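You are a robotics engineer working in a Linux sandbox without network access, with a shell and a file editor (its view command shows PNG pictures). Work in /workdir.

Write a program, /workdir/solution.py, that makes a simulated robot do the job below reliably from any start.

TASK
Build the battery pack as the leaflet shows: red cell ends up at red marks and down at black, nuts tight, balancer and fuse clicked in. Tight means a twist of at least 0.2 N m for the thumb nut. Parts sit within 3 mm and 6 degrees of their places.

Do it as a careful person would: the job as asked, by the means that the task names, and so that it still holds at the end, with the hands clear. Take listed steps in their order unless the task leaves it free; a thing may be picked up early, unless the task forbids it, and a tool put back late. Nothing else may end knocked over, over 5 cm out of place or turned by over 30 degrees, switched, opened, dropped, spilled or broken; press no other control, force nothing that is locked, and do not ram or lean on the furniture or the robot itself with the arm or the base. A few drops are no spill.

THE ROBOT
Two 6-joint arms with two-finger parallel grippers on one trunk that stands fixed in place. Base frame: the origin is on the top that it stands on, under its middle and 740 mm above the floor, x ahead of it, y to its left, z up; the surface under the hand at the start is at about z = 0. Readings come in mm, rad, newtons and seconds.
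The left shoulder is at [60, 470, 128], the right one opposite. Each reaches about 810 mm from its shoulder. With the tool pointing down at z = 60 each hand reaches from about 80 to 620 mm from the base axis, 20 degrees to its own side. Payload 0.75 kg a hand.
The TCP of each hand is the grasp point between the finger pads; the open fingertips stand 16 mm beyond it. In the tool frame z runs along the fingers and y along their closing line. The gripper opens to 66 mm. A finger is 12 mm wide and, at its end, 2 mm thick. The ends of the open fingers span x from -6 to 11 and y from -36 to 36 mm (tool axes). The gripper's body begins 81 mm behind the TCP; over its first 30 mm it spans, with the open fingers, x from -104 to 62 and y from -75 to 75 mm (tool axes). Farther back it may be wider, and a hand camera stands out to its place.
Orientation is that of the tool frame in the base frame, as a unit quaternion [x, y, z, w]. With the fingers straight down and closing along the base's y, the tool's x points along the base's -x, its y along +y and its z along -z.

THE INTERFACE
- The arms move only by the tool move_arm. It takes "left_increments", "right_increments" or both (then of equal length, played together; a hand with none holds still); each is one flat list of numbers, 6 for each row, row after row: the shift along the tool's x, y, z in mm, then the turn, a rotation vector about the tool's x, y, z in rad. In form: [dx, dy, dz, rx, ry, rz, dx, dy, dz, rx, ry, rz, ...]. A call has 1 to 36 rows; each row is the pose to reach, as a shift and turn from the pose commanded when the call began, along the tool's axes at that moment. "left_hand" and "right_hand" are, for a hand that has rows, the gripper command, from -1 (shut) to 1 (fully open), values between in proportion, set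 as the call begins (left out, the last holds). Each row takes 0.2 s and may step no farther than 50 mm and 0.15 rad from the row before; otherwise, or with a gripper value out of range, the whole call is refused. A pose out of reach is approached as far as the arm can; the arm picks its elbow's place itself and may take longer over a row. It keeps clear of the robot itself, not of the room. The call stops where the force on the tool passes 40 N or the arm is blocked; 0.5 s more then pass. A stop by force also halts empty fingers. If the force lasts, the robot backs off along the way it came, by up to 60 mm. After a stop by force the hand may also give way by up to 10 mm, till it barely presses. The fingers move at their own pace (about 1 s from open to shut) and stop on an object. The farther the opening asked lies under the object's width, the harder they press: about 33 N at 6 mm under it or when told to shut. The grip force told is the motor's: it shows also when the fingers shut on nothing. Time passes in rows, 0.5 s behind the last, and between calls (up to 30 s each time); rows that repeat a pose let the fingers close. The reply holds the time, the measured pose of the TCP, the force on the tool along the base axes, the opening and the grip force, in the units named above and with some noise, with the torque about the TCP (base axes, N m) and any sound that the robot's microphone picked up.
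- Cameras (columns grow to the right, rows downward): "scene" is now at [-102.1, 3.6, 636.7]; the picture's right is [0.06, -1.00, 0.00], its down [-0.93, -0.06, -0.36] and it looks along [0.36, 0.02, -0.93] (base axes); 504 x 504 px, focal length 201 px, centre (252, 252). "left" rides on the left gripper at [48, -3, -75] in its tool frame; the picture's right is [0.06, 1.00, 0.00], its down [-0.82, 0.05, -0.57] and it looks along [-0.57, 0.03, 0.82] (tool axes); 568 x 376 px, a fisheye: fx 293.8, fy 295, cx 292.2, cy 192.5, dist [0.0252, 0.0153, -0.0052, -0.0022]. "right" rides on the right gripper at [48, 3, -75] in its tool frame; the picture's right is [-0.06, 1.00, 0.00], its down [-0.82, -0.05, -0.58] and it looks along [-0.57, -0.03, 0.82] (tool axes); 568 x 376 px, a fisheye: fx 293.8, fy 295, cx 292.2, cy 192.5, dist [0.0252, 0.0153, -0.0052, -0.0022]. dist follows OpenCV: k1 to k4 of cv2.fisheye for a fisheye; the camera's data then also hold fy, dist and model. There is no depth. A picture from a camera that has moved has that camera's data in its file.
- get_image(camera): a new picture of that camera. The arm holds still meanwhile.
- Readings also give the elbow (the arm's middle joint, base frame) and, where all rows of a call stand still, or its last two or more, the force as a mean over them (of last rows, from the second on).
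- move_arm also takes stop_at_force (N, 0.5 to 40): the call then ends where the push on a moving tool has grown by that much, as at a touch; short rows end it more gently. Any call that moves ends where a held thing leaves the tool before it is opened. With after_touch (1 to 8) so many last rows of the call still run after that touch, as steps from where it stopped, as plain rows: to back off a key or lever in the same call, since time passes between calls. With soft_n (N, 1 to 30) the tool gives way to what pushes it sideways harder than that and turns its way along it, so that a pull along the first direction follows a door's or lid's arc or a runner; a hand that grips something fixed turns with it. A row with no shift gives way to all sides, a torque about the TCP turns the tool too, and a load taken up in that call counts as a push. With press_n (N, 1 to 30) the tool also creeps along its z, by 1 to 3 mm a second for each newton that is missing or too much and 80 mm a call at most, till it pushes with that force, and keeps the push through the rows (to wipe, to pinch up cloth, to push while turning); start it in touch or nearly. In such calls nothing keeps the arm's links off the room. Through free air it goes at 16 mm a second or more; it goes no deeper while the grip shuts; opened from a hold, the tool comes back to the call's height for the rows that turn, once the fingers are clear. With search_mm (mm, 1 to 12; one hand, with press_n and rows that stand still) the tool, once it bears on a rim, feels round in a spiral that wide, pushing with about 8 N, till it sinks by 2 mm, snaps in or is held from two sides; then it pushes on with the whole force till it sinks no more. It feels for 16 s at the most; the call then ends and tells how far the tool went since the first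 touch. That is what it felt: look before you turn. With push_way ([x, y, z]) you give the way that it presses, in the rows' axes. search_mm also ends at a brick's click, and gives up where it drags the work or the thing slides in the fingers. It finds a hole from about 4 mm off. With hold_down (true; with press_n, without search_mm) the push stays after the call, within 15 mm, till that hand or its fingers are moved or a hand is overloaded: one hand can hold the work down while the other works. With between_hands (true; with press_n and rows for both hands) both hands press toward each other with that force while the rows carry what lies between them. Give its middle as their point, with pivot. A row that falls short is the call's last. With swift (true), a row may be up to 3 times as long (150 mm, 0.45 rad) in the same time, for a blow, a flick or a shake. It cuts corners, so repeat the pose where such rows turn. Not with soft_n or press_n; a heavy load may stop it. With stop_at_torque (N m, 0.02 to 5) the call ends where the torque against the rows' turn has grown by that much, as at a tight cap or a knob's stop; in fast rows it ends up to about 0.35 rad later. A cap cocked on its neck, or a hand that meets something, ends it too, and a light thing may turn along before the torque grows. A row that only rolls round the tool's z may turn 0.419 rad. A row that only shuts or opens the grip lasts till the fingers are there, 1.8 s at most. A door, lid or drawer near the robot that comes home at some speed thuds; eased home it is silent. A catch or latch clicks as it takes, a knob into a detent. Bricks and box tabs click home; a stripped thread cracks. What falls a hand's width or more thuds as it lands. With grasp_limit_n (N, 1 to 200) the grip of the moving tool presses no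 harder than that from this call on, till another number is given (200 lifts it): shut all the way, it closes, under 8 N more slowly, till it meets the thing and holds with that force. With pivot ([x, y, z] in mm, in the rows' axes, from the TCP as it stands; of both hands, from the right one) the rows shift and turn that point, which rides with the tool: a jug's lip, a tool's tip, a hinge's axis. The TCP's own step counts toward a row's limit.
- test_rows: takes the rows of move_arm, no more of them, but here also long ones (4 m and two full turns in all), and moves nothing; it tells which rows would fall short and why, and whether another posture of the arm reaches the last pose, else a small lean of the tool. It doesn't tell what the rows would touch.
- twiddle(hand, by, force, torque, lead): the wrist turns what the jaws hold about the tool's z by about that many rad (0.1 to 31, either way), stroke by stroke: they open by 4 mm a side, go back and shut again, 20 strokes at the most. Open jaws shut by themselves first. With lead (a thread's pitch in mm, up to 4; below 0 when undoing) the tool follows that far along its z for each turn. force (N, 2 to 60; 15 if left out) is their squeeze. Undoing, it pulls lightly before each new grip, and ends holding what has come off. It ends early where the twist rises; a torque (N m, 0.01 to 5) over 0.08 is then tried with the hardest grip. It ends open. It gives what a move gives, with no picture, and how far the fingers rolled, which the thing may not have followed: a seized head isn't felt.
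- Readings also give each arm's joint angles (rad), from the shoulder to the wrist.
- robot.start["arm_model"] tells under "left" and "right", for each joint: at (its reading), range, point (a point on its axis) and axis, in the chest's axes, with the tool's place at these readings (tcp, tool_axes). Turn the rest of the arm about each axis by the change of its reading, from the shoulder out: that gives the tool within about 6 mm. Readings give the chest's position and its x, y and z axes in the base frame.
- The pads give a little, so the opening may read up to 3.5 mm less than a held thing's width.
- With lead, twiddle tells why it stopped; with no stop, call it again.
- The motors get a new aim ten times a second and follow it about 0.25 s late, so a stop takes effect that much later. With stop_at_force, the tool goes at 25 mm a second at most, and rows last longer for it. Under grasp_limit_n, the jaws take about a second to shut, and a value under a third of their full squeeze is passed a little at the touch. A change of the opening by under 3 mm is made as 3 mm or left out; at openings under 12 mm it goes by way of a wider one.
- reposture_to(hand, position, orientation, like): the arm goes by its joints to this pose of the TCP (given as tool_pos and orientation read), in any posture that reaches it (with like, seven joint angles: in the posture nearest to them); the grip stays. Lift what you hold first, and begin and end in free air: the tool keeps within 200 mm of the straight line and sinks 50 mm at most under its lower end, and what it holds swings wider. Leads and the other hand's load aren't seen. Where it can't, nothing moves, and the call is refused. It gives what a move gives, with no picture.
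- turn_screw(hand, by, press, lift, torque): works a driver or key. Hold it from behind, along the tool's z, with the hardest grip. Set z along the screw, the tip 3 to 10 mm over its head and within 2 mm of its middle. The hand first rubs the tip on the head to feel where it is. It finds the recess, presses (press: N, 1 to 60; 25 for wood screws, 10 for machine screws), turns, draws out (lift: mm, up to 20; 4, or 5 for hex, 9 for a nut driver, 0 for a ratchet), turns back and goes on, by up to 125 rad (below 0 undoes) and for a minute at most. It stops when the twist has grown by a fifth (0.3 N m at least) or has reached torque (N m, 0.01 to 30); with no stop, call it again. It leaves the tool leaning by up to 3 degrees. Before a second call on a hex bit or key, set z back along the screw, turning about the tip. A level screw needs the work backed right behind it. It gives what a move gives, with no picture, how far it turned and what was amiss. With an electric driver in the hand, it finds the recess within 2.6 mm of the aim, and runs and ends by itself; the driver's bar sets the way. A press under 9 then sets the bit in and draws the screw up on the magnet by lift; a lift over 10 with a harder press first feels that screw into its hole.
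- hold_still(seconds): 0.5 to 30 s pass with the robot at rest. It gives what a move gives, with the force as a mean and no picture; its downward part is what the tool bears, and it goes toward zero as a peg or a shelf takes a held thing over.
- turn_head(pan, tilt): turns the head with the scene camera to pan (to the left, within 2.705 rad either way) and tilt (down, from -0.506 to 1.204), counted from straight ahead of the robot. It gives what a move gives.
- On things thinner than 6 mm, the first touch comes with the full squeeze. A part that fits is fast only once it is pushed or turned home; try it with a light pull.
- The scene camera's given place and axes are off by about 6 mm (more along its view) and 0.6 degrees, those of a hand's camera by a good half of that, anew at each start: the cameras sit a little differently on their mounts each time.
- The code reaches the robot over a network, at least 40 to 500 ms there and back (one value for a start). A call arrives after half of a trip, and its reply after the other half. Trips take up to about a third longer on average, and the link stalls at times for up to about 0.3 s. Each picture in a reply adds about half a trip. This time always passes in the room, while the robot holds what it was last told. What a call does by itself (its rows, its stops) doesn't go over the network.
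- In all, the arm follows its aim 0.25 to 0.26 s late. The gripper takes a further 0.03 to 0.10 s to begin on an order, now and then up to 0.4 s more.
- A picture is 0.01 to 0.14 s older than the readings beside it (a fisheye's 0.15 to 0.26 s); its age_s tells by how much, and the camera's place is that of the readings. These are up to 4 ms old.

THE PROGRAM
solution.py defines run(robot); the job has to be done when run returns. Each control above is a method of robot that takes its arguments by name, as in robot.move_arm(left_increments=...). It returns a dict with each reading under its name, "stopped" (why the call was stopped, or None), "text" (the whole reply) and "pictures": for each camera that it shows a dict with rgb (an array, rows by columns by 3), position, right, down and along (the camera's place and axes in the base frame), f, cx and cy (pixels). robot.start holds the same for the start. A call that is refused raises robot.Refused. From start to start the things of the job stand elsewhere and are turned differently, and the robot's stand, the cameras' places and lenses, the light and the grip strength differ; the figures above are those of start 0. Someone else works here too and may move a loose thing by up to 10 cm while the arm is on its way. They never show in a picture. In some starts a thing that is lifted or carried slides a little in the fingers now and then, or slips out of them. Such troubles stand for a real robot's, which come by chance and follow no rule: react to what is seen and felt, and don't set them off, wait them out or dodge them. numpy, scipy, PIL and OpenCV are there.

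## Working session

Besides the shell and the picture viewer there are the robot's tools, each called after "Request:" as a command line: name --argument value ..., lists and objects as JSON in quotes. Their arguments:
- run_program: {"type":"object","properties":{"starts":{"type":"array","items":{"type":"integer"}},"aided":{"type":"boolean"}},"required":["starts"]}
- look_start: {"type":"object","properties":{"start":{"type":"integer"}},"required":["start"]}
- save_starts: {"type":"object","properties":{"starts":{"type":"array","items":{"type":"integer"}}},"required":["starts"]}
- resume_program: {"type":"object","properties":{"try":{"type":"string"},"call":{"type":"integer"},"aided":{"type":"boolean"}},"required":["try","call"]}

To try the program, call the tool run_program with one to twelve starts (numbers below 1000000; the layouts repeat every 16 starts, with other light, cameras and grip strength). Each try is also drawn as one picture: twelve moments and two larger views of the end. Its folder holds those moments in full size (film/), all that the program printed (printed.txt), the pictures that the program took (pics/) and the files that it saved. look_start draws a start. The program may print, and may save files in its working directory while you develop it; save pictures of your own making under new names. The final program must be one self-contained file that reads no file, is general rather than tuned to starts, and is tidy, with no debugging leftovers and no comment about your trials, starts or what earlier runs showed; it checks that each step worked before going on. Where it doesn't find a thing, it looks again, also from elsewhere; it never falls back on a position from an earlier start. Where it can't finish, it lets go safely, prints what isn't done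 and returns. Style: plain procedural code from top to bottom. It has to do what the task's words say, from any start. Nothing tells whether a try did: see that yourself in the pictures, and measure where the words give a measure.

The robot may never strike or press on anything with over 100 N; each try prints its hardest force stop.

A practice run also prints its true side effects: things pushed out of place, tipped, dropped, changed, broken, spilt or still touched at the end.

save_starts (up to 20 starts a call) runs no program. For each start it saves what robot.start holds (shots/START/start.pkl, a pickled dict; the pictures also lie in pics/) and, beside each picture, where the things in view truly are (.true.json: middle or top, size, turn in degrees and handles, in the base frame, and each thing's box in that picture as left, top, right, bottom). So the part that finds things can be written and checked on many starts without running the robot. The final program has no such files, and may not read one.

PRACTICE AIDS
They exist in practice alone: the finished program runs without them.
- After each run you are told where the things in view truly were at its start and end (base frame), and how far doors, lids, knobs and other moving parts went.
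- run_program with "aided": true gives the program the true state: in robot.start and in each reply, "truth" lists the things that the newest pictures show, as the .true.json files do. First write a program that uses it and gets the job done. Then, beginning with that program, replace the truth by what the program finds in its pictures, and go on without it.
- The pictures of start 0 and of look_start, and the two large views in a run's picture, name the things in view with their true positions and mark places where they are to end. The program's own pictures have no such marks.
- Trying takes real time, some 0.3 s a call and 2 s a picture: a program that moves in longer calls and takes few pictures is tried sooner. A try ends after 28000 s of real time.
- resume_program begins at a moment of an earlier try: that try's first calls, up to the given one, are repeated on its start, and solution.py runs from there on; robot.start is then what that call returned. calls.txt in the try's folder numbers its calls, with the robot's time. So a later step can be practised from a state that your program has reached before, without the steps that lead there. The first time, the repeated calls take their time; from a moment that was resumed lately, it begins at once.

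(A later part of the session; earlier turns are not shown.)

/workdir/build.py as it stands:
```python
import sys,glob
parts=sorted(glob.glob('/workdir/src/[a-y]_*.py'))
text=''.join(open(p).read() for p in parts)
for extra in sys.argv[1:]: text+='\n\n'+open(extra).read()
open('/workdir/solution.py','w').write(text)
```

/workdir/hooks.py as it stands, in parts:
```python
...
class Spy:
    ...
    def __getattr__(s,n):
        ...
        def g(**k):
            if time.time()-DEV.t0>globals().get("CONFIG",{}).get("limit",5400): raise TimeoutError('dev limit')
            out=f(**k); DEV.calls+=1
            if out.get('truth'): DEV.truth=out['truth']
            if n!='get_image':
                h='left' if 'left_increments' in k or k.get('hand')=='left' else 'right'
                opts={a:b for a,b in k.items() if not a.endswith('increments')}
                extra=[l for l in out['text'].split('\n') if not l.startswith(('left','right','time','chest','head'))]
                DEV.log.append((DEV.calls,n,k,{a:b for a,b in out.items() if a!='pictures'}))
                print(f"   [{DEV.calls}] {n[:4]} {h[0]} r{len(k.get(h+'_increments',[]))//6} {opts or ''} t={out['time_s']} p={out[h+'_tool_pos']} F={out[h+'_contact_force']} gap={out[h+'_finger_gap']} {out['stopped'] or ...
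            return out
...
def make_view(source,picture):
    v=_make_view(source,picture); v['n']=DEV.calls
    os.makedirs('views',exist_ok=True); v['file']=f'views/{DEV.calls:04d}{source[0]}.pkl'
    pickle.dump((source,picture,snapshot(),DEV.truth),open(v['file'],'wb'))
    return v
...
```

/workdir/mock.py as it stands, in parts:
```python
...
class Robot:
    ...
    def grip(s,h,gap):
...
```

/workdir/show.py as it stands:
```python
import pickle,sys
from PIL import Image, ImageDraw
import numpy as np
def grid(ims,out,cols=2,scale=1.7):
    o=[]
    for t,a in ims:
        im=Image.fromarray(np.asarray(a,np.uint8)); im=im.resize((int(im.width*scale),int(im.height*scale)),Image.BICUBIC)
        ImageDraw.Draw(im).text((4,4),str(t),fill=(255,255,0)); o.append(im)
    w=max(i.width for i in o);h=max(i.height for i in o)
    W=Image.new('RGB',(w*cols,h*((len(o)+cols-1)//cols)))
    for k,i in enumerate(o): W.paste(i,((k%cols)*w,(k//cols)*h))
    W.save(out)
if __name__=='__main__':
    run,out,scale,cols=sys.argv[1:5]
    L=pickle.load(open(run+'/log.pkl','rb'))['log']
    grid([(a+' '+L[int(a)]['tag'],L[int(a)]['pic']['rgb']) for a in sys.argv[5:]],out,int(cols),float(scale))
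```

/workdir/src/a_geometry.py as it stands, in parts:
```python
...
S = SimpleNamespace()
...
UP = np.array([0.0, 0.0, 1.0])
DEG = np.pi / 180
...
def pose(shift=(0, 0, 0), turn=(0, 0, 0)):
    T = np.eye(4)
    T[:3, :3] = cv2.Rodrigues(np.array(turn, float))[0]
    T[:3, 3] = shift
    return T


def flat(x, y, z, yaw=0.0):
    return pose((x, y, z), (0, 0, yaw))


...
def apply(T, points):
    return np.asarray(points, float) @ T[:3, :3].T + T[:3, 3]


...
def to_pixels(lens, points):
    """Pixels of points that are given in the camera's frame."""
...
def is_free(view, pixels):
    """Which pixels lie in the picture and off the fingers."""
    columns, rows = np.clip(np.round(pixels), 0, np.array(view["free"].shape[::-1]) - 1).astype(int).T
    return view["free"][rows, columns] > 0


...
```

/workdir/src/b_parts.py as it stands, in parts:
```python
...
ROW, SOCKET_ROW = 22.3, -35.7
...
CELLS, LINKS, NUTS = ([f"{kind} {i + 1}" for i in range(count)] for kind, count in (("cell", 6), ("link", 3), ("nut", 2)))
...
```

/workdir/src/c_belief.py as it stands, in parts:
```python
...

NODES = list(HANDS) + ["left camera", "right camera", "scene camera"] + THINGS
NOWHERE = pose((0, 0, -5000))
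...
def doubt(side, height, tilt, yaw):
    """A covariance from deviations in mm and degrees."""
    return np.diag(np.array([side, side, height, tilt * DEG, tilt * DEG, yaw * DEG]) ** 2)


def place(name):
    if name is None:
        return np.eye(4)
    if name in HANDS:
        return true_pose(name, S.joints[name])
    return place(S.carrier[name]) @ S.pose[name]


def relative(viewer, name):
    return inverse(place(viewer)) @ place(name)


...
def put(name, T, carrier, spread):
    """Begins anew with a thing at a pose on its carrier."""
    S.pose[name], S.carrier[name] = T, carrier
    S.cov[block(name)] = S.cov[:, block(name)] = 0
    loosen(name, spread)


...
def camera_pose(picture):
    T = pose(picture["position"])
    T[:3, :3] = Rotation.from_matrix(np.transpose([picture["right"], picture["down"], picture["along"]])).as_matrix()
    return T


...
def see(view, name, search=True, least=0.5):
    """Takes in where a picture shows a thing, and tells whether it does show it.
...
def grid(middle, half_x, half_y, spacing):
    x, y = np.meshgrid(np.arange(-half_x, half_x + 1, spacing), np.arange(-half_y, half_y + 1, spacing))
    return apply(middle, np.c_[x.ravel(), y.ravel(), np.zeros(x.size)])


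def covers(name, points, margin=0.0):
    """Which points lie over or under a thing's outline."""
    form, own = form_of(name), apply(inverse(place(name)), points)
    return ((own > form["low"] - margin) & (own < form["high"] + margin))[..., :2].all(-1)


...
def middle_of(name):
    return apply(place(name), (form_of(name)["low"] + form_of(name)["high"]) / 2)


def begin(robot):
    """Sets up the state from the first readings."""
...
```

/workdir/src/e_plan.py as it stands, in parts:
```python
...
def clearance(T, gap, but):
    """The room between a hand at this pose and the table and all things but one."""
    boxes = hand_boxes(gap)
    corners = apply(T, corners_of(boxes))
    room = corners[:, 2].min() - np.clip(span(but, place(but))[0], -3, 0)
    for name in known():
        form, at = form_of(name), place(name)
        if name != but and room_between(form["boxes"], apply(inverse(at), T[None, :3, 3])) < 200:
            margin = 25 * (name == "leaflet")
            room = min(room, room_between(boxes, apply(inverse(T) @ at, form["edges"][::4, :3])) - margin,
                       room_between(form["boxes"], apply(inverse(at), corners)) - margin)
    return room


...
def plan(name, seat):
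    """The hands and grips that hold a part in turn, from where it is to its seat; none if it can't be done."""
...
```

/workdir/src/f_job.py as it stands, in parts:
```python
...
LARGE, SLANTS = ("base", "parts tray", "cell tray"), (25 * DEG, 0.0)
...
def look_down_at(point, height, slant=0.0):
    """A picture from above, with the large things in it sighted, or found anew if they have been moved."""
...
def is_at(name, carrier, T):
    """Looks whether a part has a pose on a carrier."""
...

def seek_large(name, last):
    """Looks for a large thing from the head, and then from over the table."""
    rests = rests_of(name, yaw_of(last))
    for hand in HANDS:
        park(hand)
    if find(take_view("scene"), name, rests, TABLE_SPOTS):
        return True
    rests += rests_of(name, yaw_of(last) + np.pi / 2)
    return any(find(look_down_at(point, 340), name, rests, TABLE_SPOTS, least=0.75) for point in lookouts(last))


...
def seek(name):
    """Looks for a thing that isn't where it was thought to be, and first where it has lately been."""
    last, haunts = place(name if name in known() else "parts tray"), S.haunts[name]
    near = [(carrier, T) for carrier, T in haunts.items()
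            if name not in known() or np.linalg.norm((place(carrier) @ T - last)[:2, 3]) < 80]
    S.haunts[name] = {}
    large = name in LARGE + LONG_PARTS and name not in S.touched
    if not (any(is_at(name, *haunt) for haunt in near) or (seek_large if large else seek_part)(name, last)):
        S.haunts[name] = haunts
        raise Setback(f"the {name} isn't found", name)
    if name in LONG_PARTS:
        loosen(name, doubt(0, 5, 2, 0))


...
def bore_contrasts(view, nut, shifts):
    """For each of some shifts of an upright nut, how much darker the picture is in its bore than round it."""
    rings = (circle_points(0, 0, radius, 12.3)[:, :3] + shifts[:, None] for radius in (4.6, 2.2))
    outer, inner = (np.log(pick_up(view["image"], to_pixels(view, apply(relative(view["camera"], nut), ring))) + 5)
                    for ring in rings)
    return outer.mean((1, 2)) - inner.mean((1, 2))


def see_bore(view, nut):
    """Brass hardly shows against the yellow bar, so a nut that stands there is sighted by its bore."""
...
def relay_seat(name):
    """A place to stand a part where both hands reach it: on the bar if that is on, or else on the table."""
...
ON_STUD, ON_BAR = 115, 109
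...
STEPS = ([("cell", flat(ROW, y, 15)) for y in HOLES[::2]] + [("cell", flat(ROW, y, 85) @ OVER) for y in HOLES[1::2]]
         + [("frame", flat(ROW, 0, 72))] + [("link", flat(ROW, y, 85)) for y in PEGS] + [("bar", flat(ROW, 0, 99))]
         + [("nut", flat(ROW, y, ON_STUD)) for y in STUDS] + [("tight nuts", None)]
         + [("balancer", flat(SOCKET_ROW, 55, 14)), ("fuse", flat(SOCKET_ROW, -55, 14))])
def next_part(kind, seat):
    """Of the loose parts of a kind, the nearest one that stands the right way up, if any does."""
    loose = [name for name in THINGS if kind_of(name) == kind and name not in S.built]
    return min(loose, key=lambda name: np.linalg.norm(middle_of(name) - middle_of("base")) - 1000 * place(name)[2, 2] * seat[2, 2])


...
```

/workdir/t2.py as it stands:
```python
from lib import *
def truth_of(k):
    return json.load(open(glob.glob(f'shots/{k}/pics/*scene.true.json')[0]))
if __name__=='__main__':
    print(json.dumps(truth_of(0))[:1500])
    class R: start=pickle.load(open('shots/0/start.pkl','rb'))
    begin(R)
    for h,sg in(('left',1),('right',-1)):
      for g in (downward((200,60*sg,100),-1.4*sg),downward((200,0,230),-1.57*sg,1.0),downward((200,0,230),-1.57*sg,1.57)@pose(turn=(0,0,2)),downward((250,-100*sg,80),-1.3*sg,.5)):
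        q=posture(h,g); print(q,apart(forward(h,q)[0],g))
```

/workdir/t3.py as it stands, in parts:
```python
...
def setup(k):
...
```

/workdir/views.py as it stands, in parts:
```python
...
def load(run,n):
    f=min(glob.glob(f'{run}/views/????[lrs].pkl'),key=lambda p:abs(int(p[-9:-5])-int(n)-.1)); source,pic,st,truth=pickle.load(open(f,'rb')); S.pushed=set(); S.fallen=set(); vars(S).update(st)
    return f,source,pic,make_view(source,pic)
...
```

View /workdir/v/a.png

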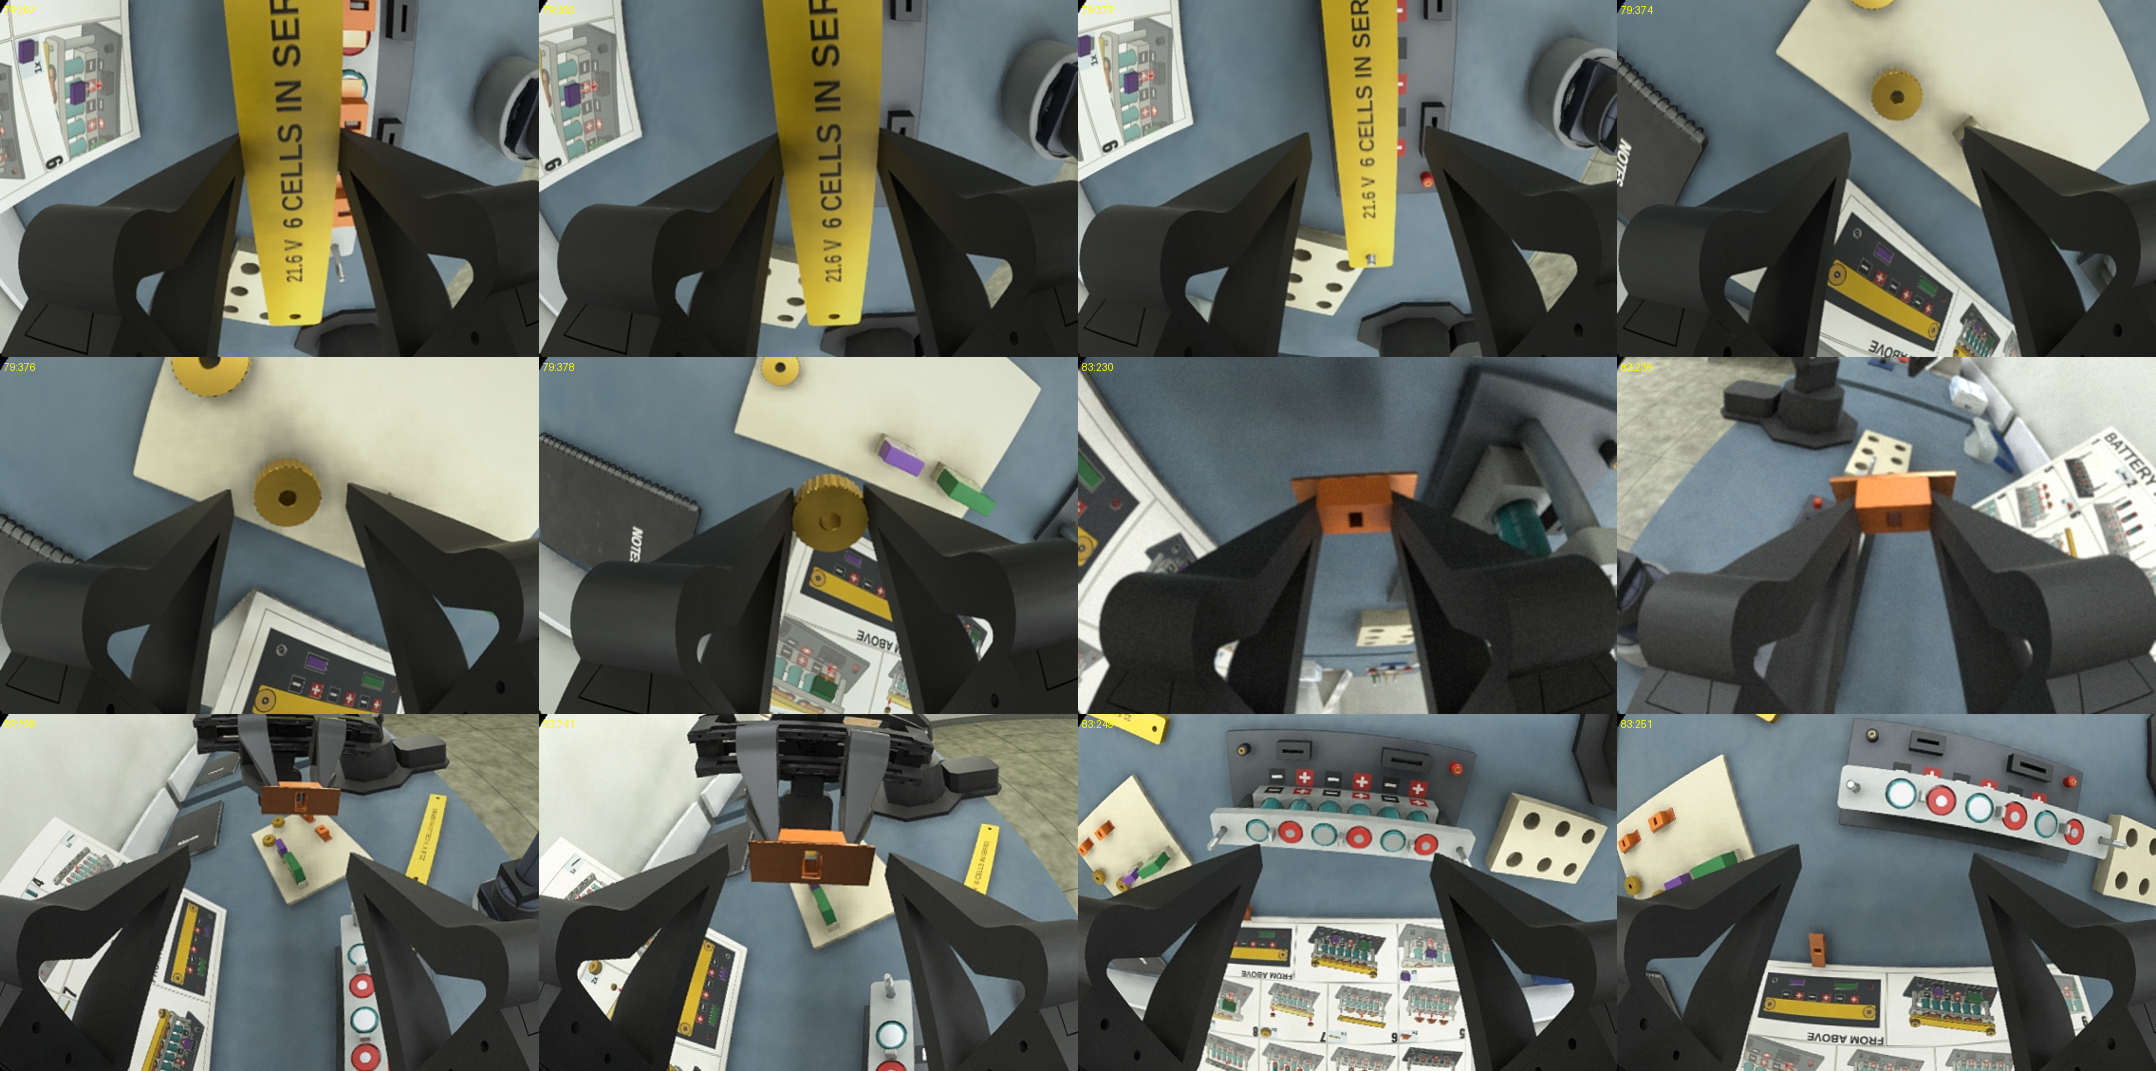

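```bash
cd /workdir && export OMP_NUM_THREADS=1 && cat > t57.py <<'EOF'
from t3 import *
from PIL import Image
import json
run=sys.argv[1]; bx,by,yaw=map(float,sys.argv[2:5]); lo,hi=map(int,sys.argv[5:7])
class R: start=pickle.load(open('shots/15/start.pkl','rb'))
P=sorted(glob.glob(f'runs/{run}/pics/*_*.png'),key=lambda p:int(os.path.basename(p).split('_')[0]))
g=[int(l.split()[0]) for l in open(f'runs/{run}/calls.txt') if 'get_image' in l]; ims=[]
for c,p in zip(g,P[-len(g):]):
    if not lo<=c<=hi: continue
    begin(R); pic=json.load(open(p[:-4]+'.json')); pic['rgb']=np.array(Image.open(p).convert('RGB')); h=p.split('_')[-1][:-4]
    S.gap[h]=66; v=make_view(h,pic); put('scene camera',camera_pose(pic),None,doubt(12,8,2.5,2.5)); v['camera']='scene camera'
    put('base',flat(bx,by,0,(yaw+90)*DEG),None,doubt(1,.5,.2,.5))
    put('frame',flat(ROW,0,72),'base',doubt(.5,.5,.3,.3)); put('bar',flat(ROW,0,99),'base',doubt(.5,.5,.3,.3))
    ok=see(v,'base'); ok2=see(v,'bar',least=.3)
    put('nut 1',flat(ROW,0,ON_BAR),'base',0); sh=grid(np.eye(4),12,96,1)
    sh=sh[is_free(v,to_pixels(v,apply(relative(v['camera'],'nut 1'),sh+12*UP)))]
    if len(sh):
        k=bore_contrasts(v,'nut 1',sh); far=np.linalg.norm(sh-sh[k.argmax()],axis=1)>8
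        print(c,ok,ok2,'cam z',round(pic['position'][2]),'best %.2f'%k.max(),sh[k.argmax()],'next %.2f'%k[far].max(initial=0),flush=True)
    ims.append((c,pic['rgb']))
sheet(ims[:8],'v/a.png',4,0.95)
EOF
timeout 70 python3 t57.py 038_start79 185 15 -81 364 385
```

```text
366 True True cam z 287 best 1.29 [-3. 45.  0.] next 0.27
368 True True cam z 316 best 1.29 [-4. 45.  0.] next 0.26
370 True True cam z 318 best 1.13 [-5. 45.  0.] next 0.31
372 True True cam z 287 best 1.40 [-4. 45.  0.] next 0.32
374 True True cam z 290 best 1.32 [-4. 46.  0.] next 0.28
376 True True cam z 285 best 1.47 [-3. 46.  0.] next 0.41
378 True True cam z 296 best 1.47 [-4. 45.  0.] next 0.29
380 True True cam z 293 best 1.60 [-4. 45.  0.] next 0.30
382 True True cam z 292 best 0.99 [-3. 45.  0.] next 0.25
384 True True cam z 286 best 1.20 [-3. 47.  0.] next 0.68
```

View /workdir/v/a.png

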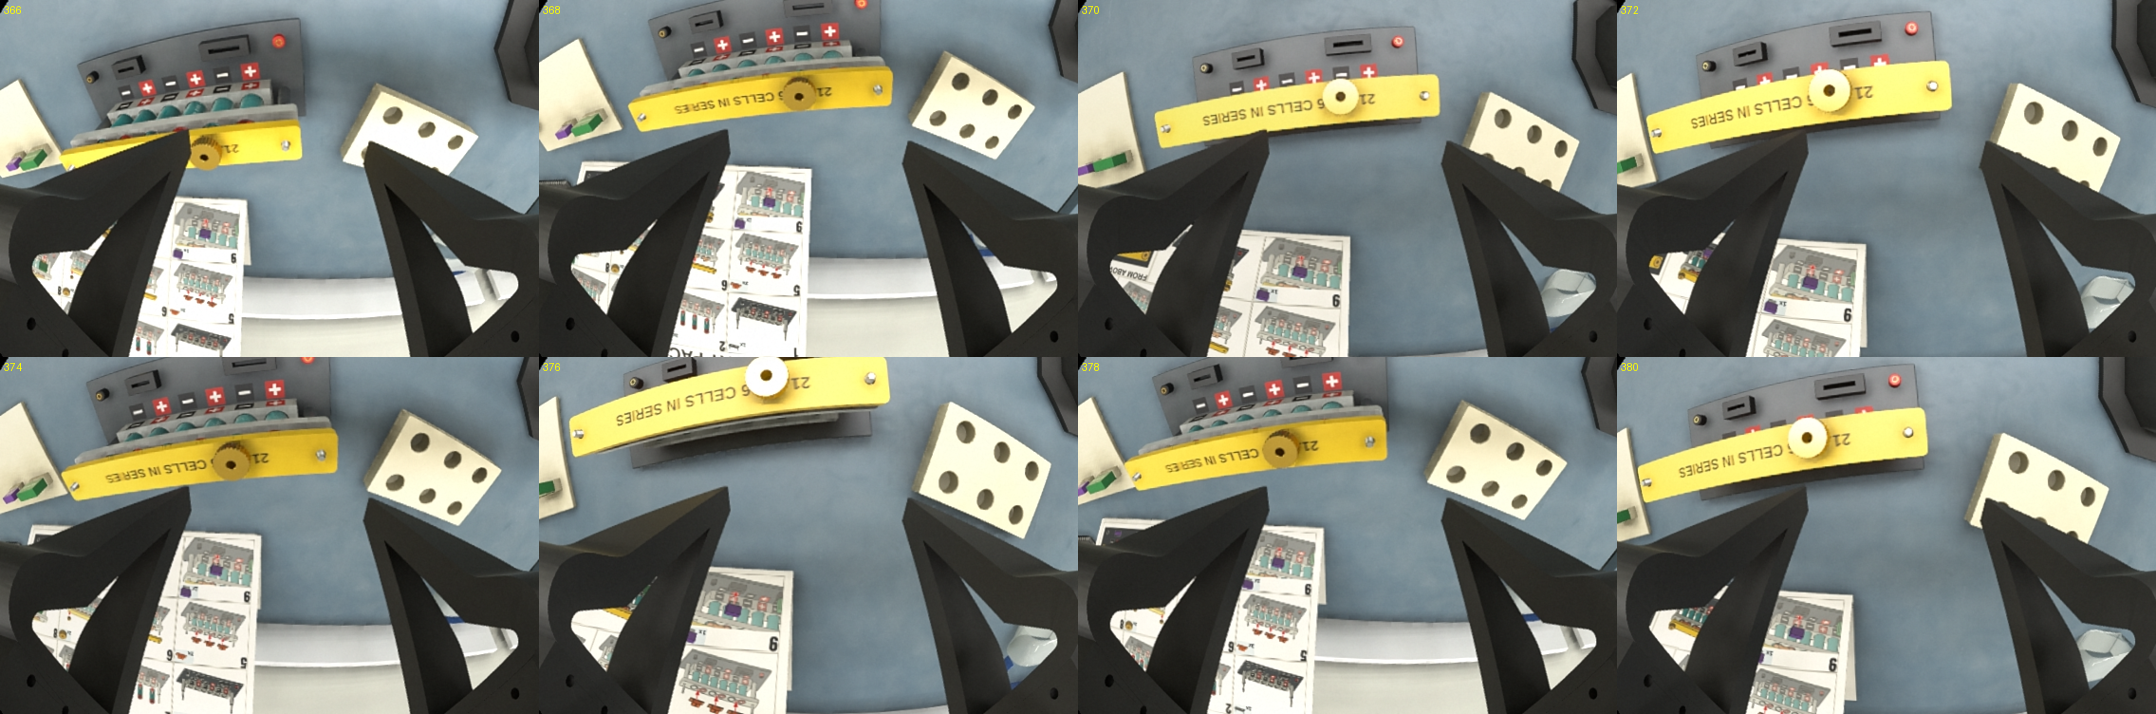

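```bash
cd /workdir && export OMP_NUM_THREADS=1 && python3 - <<'EOF'
p='src/f_job.py'; s=open(p).read()
s=s.replace('''def seek_large(name, last):''','''def is_on_bar(nut):
    """Looks along the pack's bar for the dark bore of a nut that has come to rest there."""
    for slant in SLANTS:
        view = look_down_at(apply(place("base"), (ROW, 0, ON_BAR)), ON_BAR + 200, slant)
        put(nut, flat(ROW, 0, ON_BAR), "base", 0)
        shifts = grid(np.eye(4), 12, 96, 1)
        shifts = shifts[is_free(view, to_pixels(view, apply(relative(view["camera"], nut), shifts + 12 * UP)))]
        if len(shifts):
            S.pose[nut] = S.pose[nut] @ pose(shifts[bore_contrasts(view, nut, shifts).argmax()])
            if see_bore(view, nut):
                return True
        put(nut, NOWHERE, None, 0)
    return False


def seek_large(name, last):''')
s=s.replace('''    if not (any(is_at(name, *haunt) for haunt in near) or (seek_large if large else seek_part)(name, last)):
''','''    by_bar = name in NUTS and "bar" in S.built and covers("base", last[:3, 3], 40)
    if not (any(is_at(name, *haunt) for haunt in near) or (by_bar and is_on_bar(name))
            or (seek_large if large else seek_part)(name, last)):
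''')
open(p,'w').write(s)
p='src/e_plan.py'; s=open(p).read()
s=s.replace('''    """The room between a hand at this pose and the table and all things but one."""''','''    """The room between a hand at this pose and the table and all things but one.
    The leaflet gets a wide berth, unless a fallen part can't be had otherwise."""''')
s=s.replace('''            margin = 25 * (name == "leaflet")''','''            margin = (name == "leaflet") * (4 if but in S.fallen and S.setbacks > 3 else 25)''')
open(p,'w').write(s)
EOF
cat > t58.py <<'EOF'
from t3 import *
import lib
from PIL import Image
if sys.argv[1]=='a':
    setup(3)
    for kind,seat in STEPS[:7]:
        n=next_part(kind,seat); put(n,seat,'base',0); S.built[n]=seat
    put('link 1',flat(353,-53,0,91*DEG),None,0); S.fallen.add('link 1')
    for S.setbacks in (0,4):
        for seat in (STEPS[7][1],):
            w=plan('link 1',seat); r=None if w else relay_seat('link 1'); w=w or (r is not None and plan('link 1',r))
            print(S.setbacks,r is not None,w and [(x.hand,x.grip.width,x.grip.price) for x in w])
else:
    class R: start=pickle.load(open('shots/15/start.pkl','rb'))
    run='038_start79'
    P=sorted(glob.glob(f'runs/{run}/pics/*_*.png'),key=lambda p:int(os.path.basename(p).split('_')[0]))
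    g=[int(l.split()[0]) for l in open(f'runs/{run}/calls.txt') if 'get_image' in l]; P=dict(zip(g,P[-len(g):]))
    for c in (368,370):
        begin(R); p=P[c]; pic=json.load(open(p[:-4]+'.json')); pic['rgb']=np.array(Image.open(p).convert('RGB')); h=p.split('_')[-1][:-4]
        S.gap[h]=66; v=make_view(h,pic); put('scene camera',camera_pose(pic),None,doubt(12,8,2.5,2.5)); v['camera']='scene camera'
        put('base',flat(185,15,0,9*DEG),None,doubt(1,.5,.2,.5)); put('frame',flat(ROW,0,72),'base',0); put('bar',flat(ROW,0,99),'base',doubt(.5,.5,.3,.3))
        S.built['bar']=S.pose['bar']; see(v,'base'); lib.look_down_at=lambda *a:v
        put('nut 1',flat(200,40,150),None,0); S.touched.add('nut 1'); seek('nut 1'); print(c,middle_of('nut 1'),S.carrier['nut 1'])
EOF
(timeout 50 python3 t58.py a & timeout 50 python3 t58.py b; wait)
```

```text
368 [196.22  62.64 115.79] base
370 [195.42  62.44 115.99] base
0 False [('right', 16, np.float64(4.0))]
4 False [('left', 16, np.float64(2.9999999999999996))]
```

```bash
cd /workdir && python3 build.py && python3 -c "
import ast;s=open('solution.py').read();ast.parse(s);import solution;print(len(s.split(chr(10))),'DEV' in s,'open(' in s)" && diff solution_038.py solution.py; cp solution.py solution_039.py
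```

```text
1979 False False
1040c1040,1041
<     """The room between a hand at this pose and the table and all things but one."""
---
>     """The room between a hand at this pose and the table and all things but one.
>     The leaflet gets a wide berth, unless a fallen part can't be had otherwise."""
1047c1048
<             margin = 25 * (name == "leaflet")
---
>             margin = (name == "leaflet") * (4 if but in S.fallen and S.setbacks > 3 else 25)
1329a1331,1345
> def is_on_bar(nut):
>     """Looks along the pack's bar for the dark bore of a nut that has come to rest there."""
>     for slant in SLANTS:
>         view = look_down_at(apply(place("base"), (ROW, 0, ON_BAR)), ON_BAR + 200, slant)
>         put(nut, flat(ROW, 0, ON_BAR), "base", 0)
>         shifts = grid(np.eye(4), 12, 96, 1)
>         shifts = shifts[is_free(view, to_pixels(view, apply(relative(view["camera"], nut), shifts + 12 * UP)))]
>         if len(shifts):
>             S.pose[nut] = S.pose[nut] @ pose(shifts[bore_contrasts(view, nut, shifts).argmax()])
>             if see_bore(view, nut):
>                 return True
>         put(nut, NOWHERE, None, 0)
>     return False
> 
> 
1364c1380,1382
<     if not (any(is_at(name, *haunt) for haunt in near) or (seek_large if large else seek_part)(name, last)):
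---
>     by_bar = name in NUTS and "bar" in S.built and covers("base", last[:3, 3], 40)
>     if not (any(is_at(name, *haunt) for haunt in near) or (by_bar and is_on_bar(name))
>             or (seek_large if large else seek_part)(name, last)):
```

Request:
run_program --starts '[88,89]'

```text
start 88: the program ran to its end; ended at 1539 s after 654 calls; force stops 0; side effects: none; picture: runs/039_start88/film.png
truly, at the start (base frame, mm): pack base middle [222.0, -15.0, 58.0], turned -87.0 degrees; round cell middle [198.0, 251.0, 40.0], turned -105.0 degrees; round cell middle [157.0, 315.0, 40.0], turned -55.0 degrees; round cell middle [130.0, 215.0, 40.0], turned -5.0 degrees; round cell middle [184.0, 201.0, 40.0], turned 45.0 degrees; round cell middle [143.0, 265.0, 40.0], turned 95.0 degrees; round cell middle [211.0, 301.0, 40.0], turned 145.0 degrees; cell frame middle [9.0, 228.0, 12.0], turned -69.0 degrees; clamp bar middle [-15.0, -217.0, 5.0], turned -101.0 degrees; cell link middle [199.0, -236.0, 15.0], turned -89.0 degrees; cell link middle [204.0, -308.0, 15.0], turned -85.0 degrees; cell link middle [208.0, -380.0, 15.0], turned -81.0 degrees; thumb nut middle [297.0, -347.0, 15.0], turned -86.0 degrees; thumb nut middle [265.0, -395.0, 15.0], turned -86.0 degrees; balancer module middle [279.0, -228.0, 30.0], turned -86.0 degrees; fuse middle [283.0, -291.0, 26.0], turned -86.0 degrees
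truly, at the end (base frame, mm): pack base middle [222.0, -15.0, 58.0], turned -87.0 degrees; round cell middle [243.0, 1.0, 50.0], turned -117.0 degrees; round cell middle [245.0, -29.0, 50.0], turned -82.0 degrees; round cell middle [240.0, 61.0, 50.0], turned -1.0 degrees; round cell middle [241.0, 31.0, 50.0], turned 19.0 degrees; round cell middle [247.0, -59.0, 50.0], turned 99.0 degrees; round cell middle [248.0, -88.0, 50.0], turned -66.0 degrees; cell frame middle [244.0, -13.0, 84.0], turned -87.0 degrees; clamp bar middle [244.0, -13.0, 104.0], turned -87.0 degrees; thumb nut middle [238.0, 94.0, 116.0], turned -97.0 degrees; thumb nut middle [250.0, -121.0, 116.0], turned -60.0 degrees; balancer module middle [183.0, 38.0, 34.0], turned -86.0 degrees; fuse middle [189.0, -71.0, 30.0], turned -87.0 degrees; pack parts board middle [243.0, -307.0, 11.0], turned -86.0 degrees; cell carrier middle [170.0, 259.0, 12.0], turned -105.0 degrees; safety goggles middle [510.0, 480.0, 37.0], turned -100.0 degrees
The pack is built.

start 89: the program ran to its end; ended at 1263 s after 625 calls; force stops 0; side effects: none; picture: runs/039_start89/film.png
truly, at the start (base frame, mm): pack base middle [215.0, 12.0, 58.0], turned -92.0 degrees; round cell middle [210.0, 268.0, 40.0], turned -103.0 degrees; round cell middle [168.0, 331.0, 40.0], turned -53.0 degrees; round cell middle [143.0, 230.0, 40.0], turned -3.0 degrees; round cell middle [198.0, 217.0, 40.0], turned 47.0 degrees; round cell middle [155.0, 281.0, 40.0], turned 97.0 degrees; round cell middle [222.0, 318.0, 40.0], turned 147.0 degrees; cell frame middle [11.0, 175.0, 12.0], turned -63.0 degrees; clamp bar middle [3.0, -238.0, 5.0], turned -77.0 degrees; cell link middle [153.0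, -254.0, 15.0], turned -64.0 degrees; cell link middle [188.0, -317.0, 15.0], turned -60.0 degrees; cell link middle [222.0, -380.0, 15.0], turned -56.0 degrees; thumb nut middle [288.0, -313.0, 15.0], turned -61.0 degrees; thumb nut middle [279.0, -369.0, 15.0], turned -61.0 degrees; balancer module middle [222.0, -212.0, 30.0], turned -61.0 degrees; fuse middle [252.0, -267.0, 26.0], turned -61.0 degrees
truly, at the end (base frame, mm): pack base middle [215.0, 12.0, 58.0], turned -92.0 degrees; round cell middle [238.0, 26.0, 50.0], turned -108.0 degrees; round cell middle [237.0, -4.0, 50.0], turned -87.0 degrees; round cell middle [240.0, 85.0, 50.0], turned -8.0 degrees; round cell middle [239.0, 56.0, 50.0], turned 12.0 degrees; round cell middle [235.0, -34.0, 50.0], turned 152.0 degrees; round cell middle [234.0, -64.0, 50.0], turned -71.0 degrees; cell frame middle [237.0, 11.0, 84.0], turned -92.0 degrees; clamp bar middle [237.0, 11.0, 104.0], turned -92.0 degrees; thumb nut middle [241.0, 119.0, 116.0], turned -89.0 degrees; thumb nut middle [233.0, -97.0, 116.0], turned -59.0 degrees; balancer module middle [181.0, 68.0, 34.0], turned 88.0 degrees; fuse middle [177.0, -42.0, 30.0], turned -92.0 degrees; pack parts board middle [222.0, -298.0, 11.0], turned -61.0 degrees; cell carrier middle [180.0, 277.0, 12.0], turned -104.0 degrees; safety goggles middle [510.0, 480.0, 37.0], turned -100.0 degrees
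The pack is built.
```

```bash
cd /workdir && python3 - <<'EOF'
import glob,os,numpy as np
from PIL import Image
from show import grid
ims=[]
for s in (80,81,82,84,85,86,87,88,89,76,77,78):
    run=glob.glob(f'runs/03[89]_start{s}')[0]
    P=sorted(glob.glob(run+'/pics/*_*.png'),key=lambda p:int(os.path.basename(p).split('_')[0]))
    ims.append((s,np.array(Image.open(P[-1]).convert('RGB'))[:250,90:490]))
grid(ims,'v/a.png',4,1.35)
EOF
cmp solution.py runs/039_start89/solution.py && echo same; grep -n -i -E "debug|trial|start [0-9]|open\(|pickle" solution.py
```

```text
same
```

View /workdir/v/a.png

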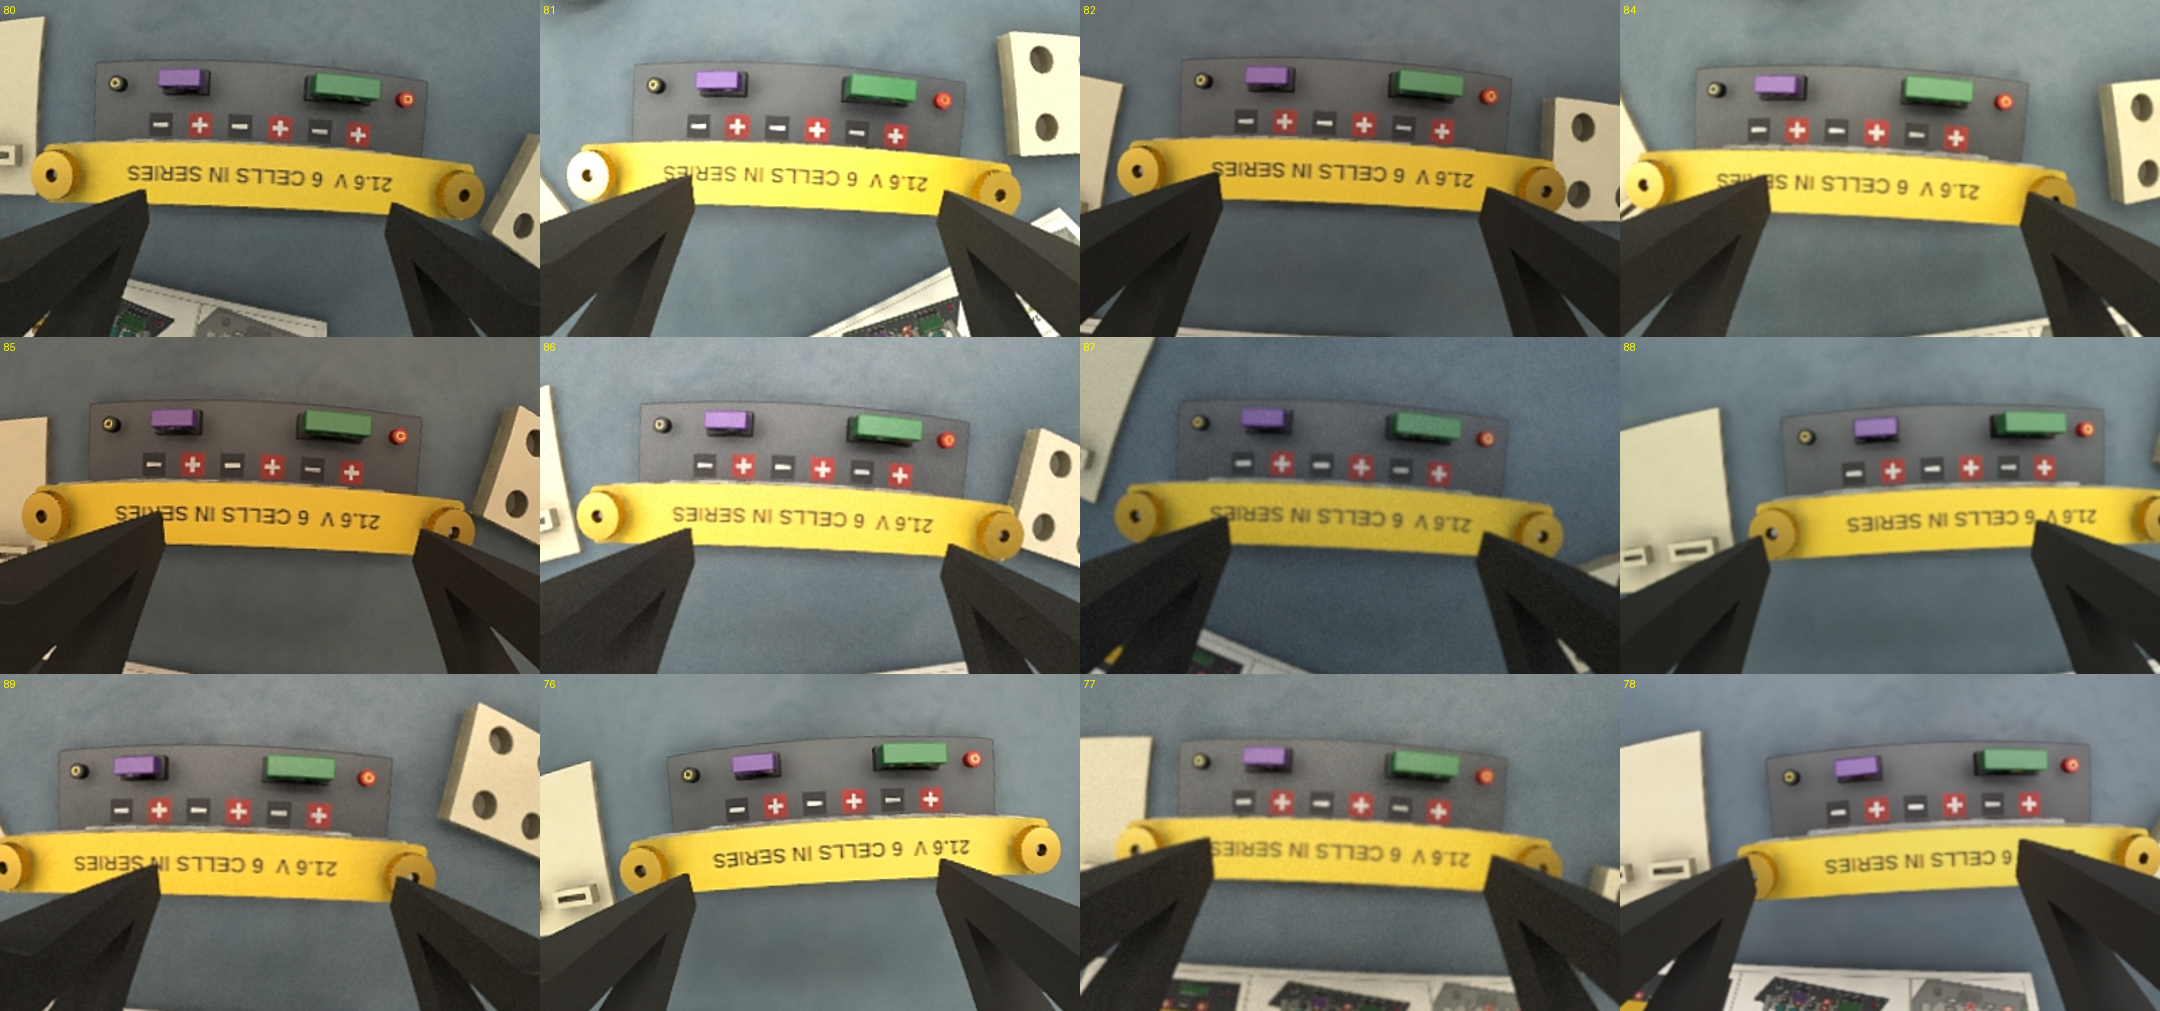

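View /workdir/runs/039_start89/film.png

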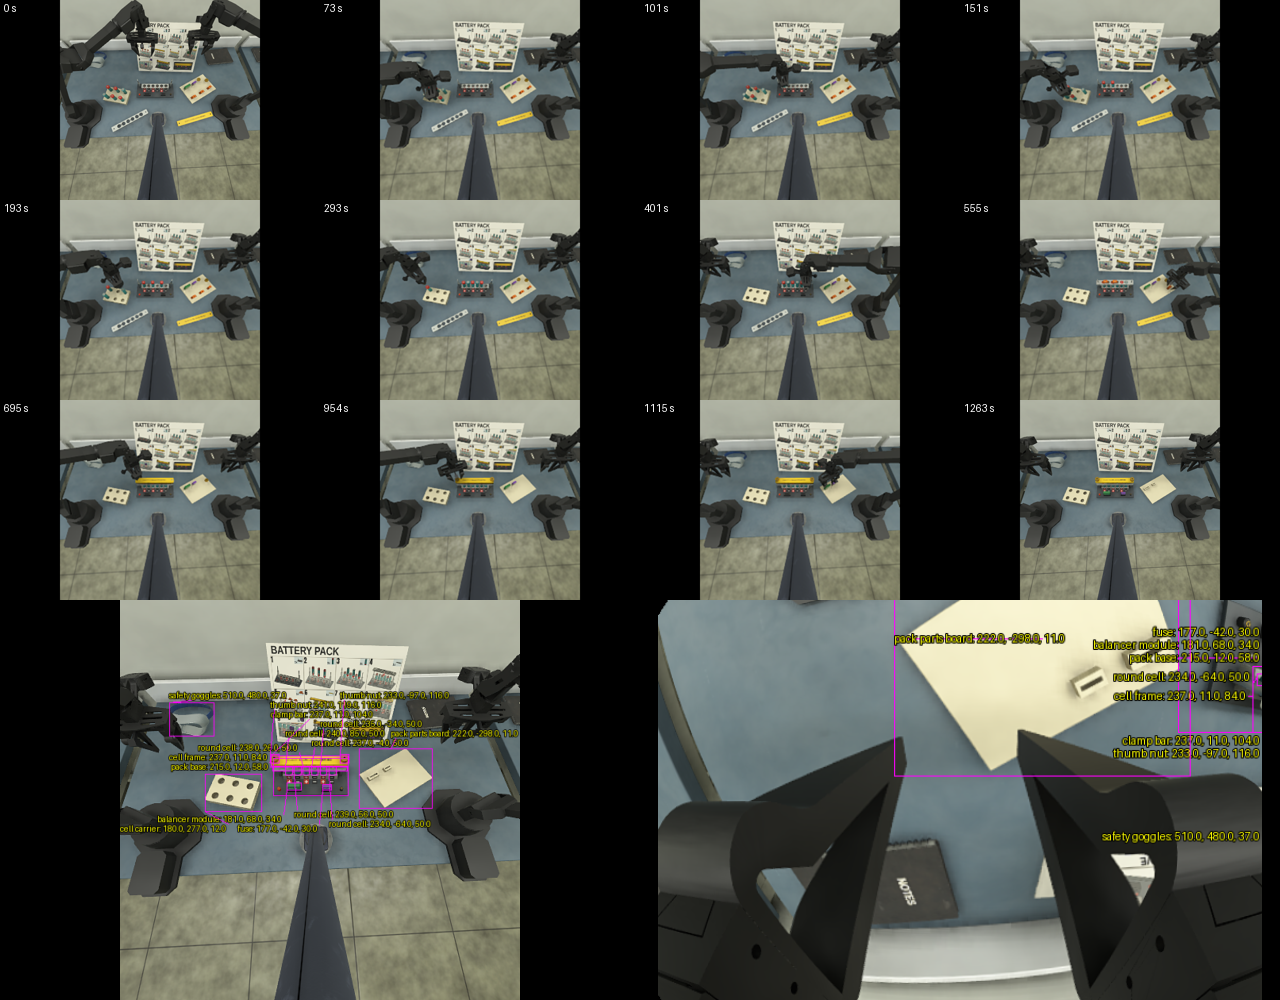

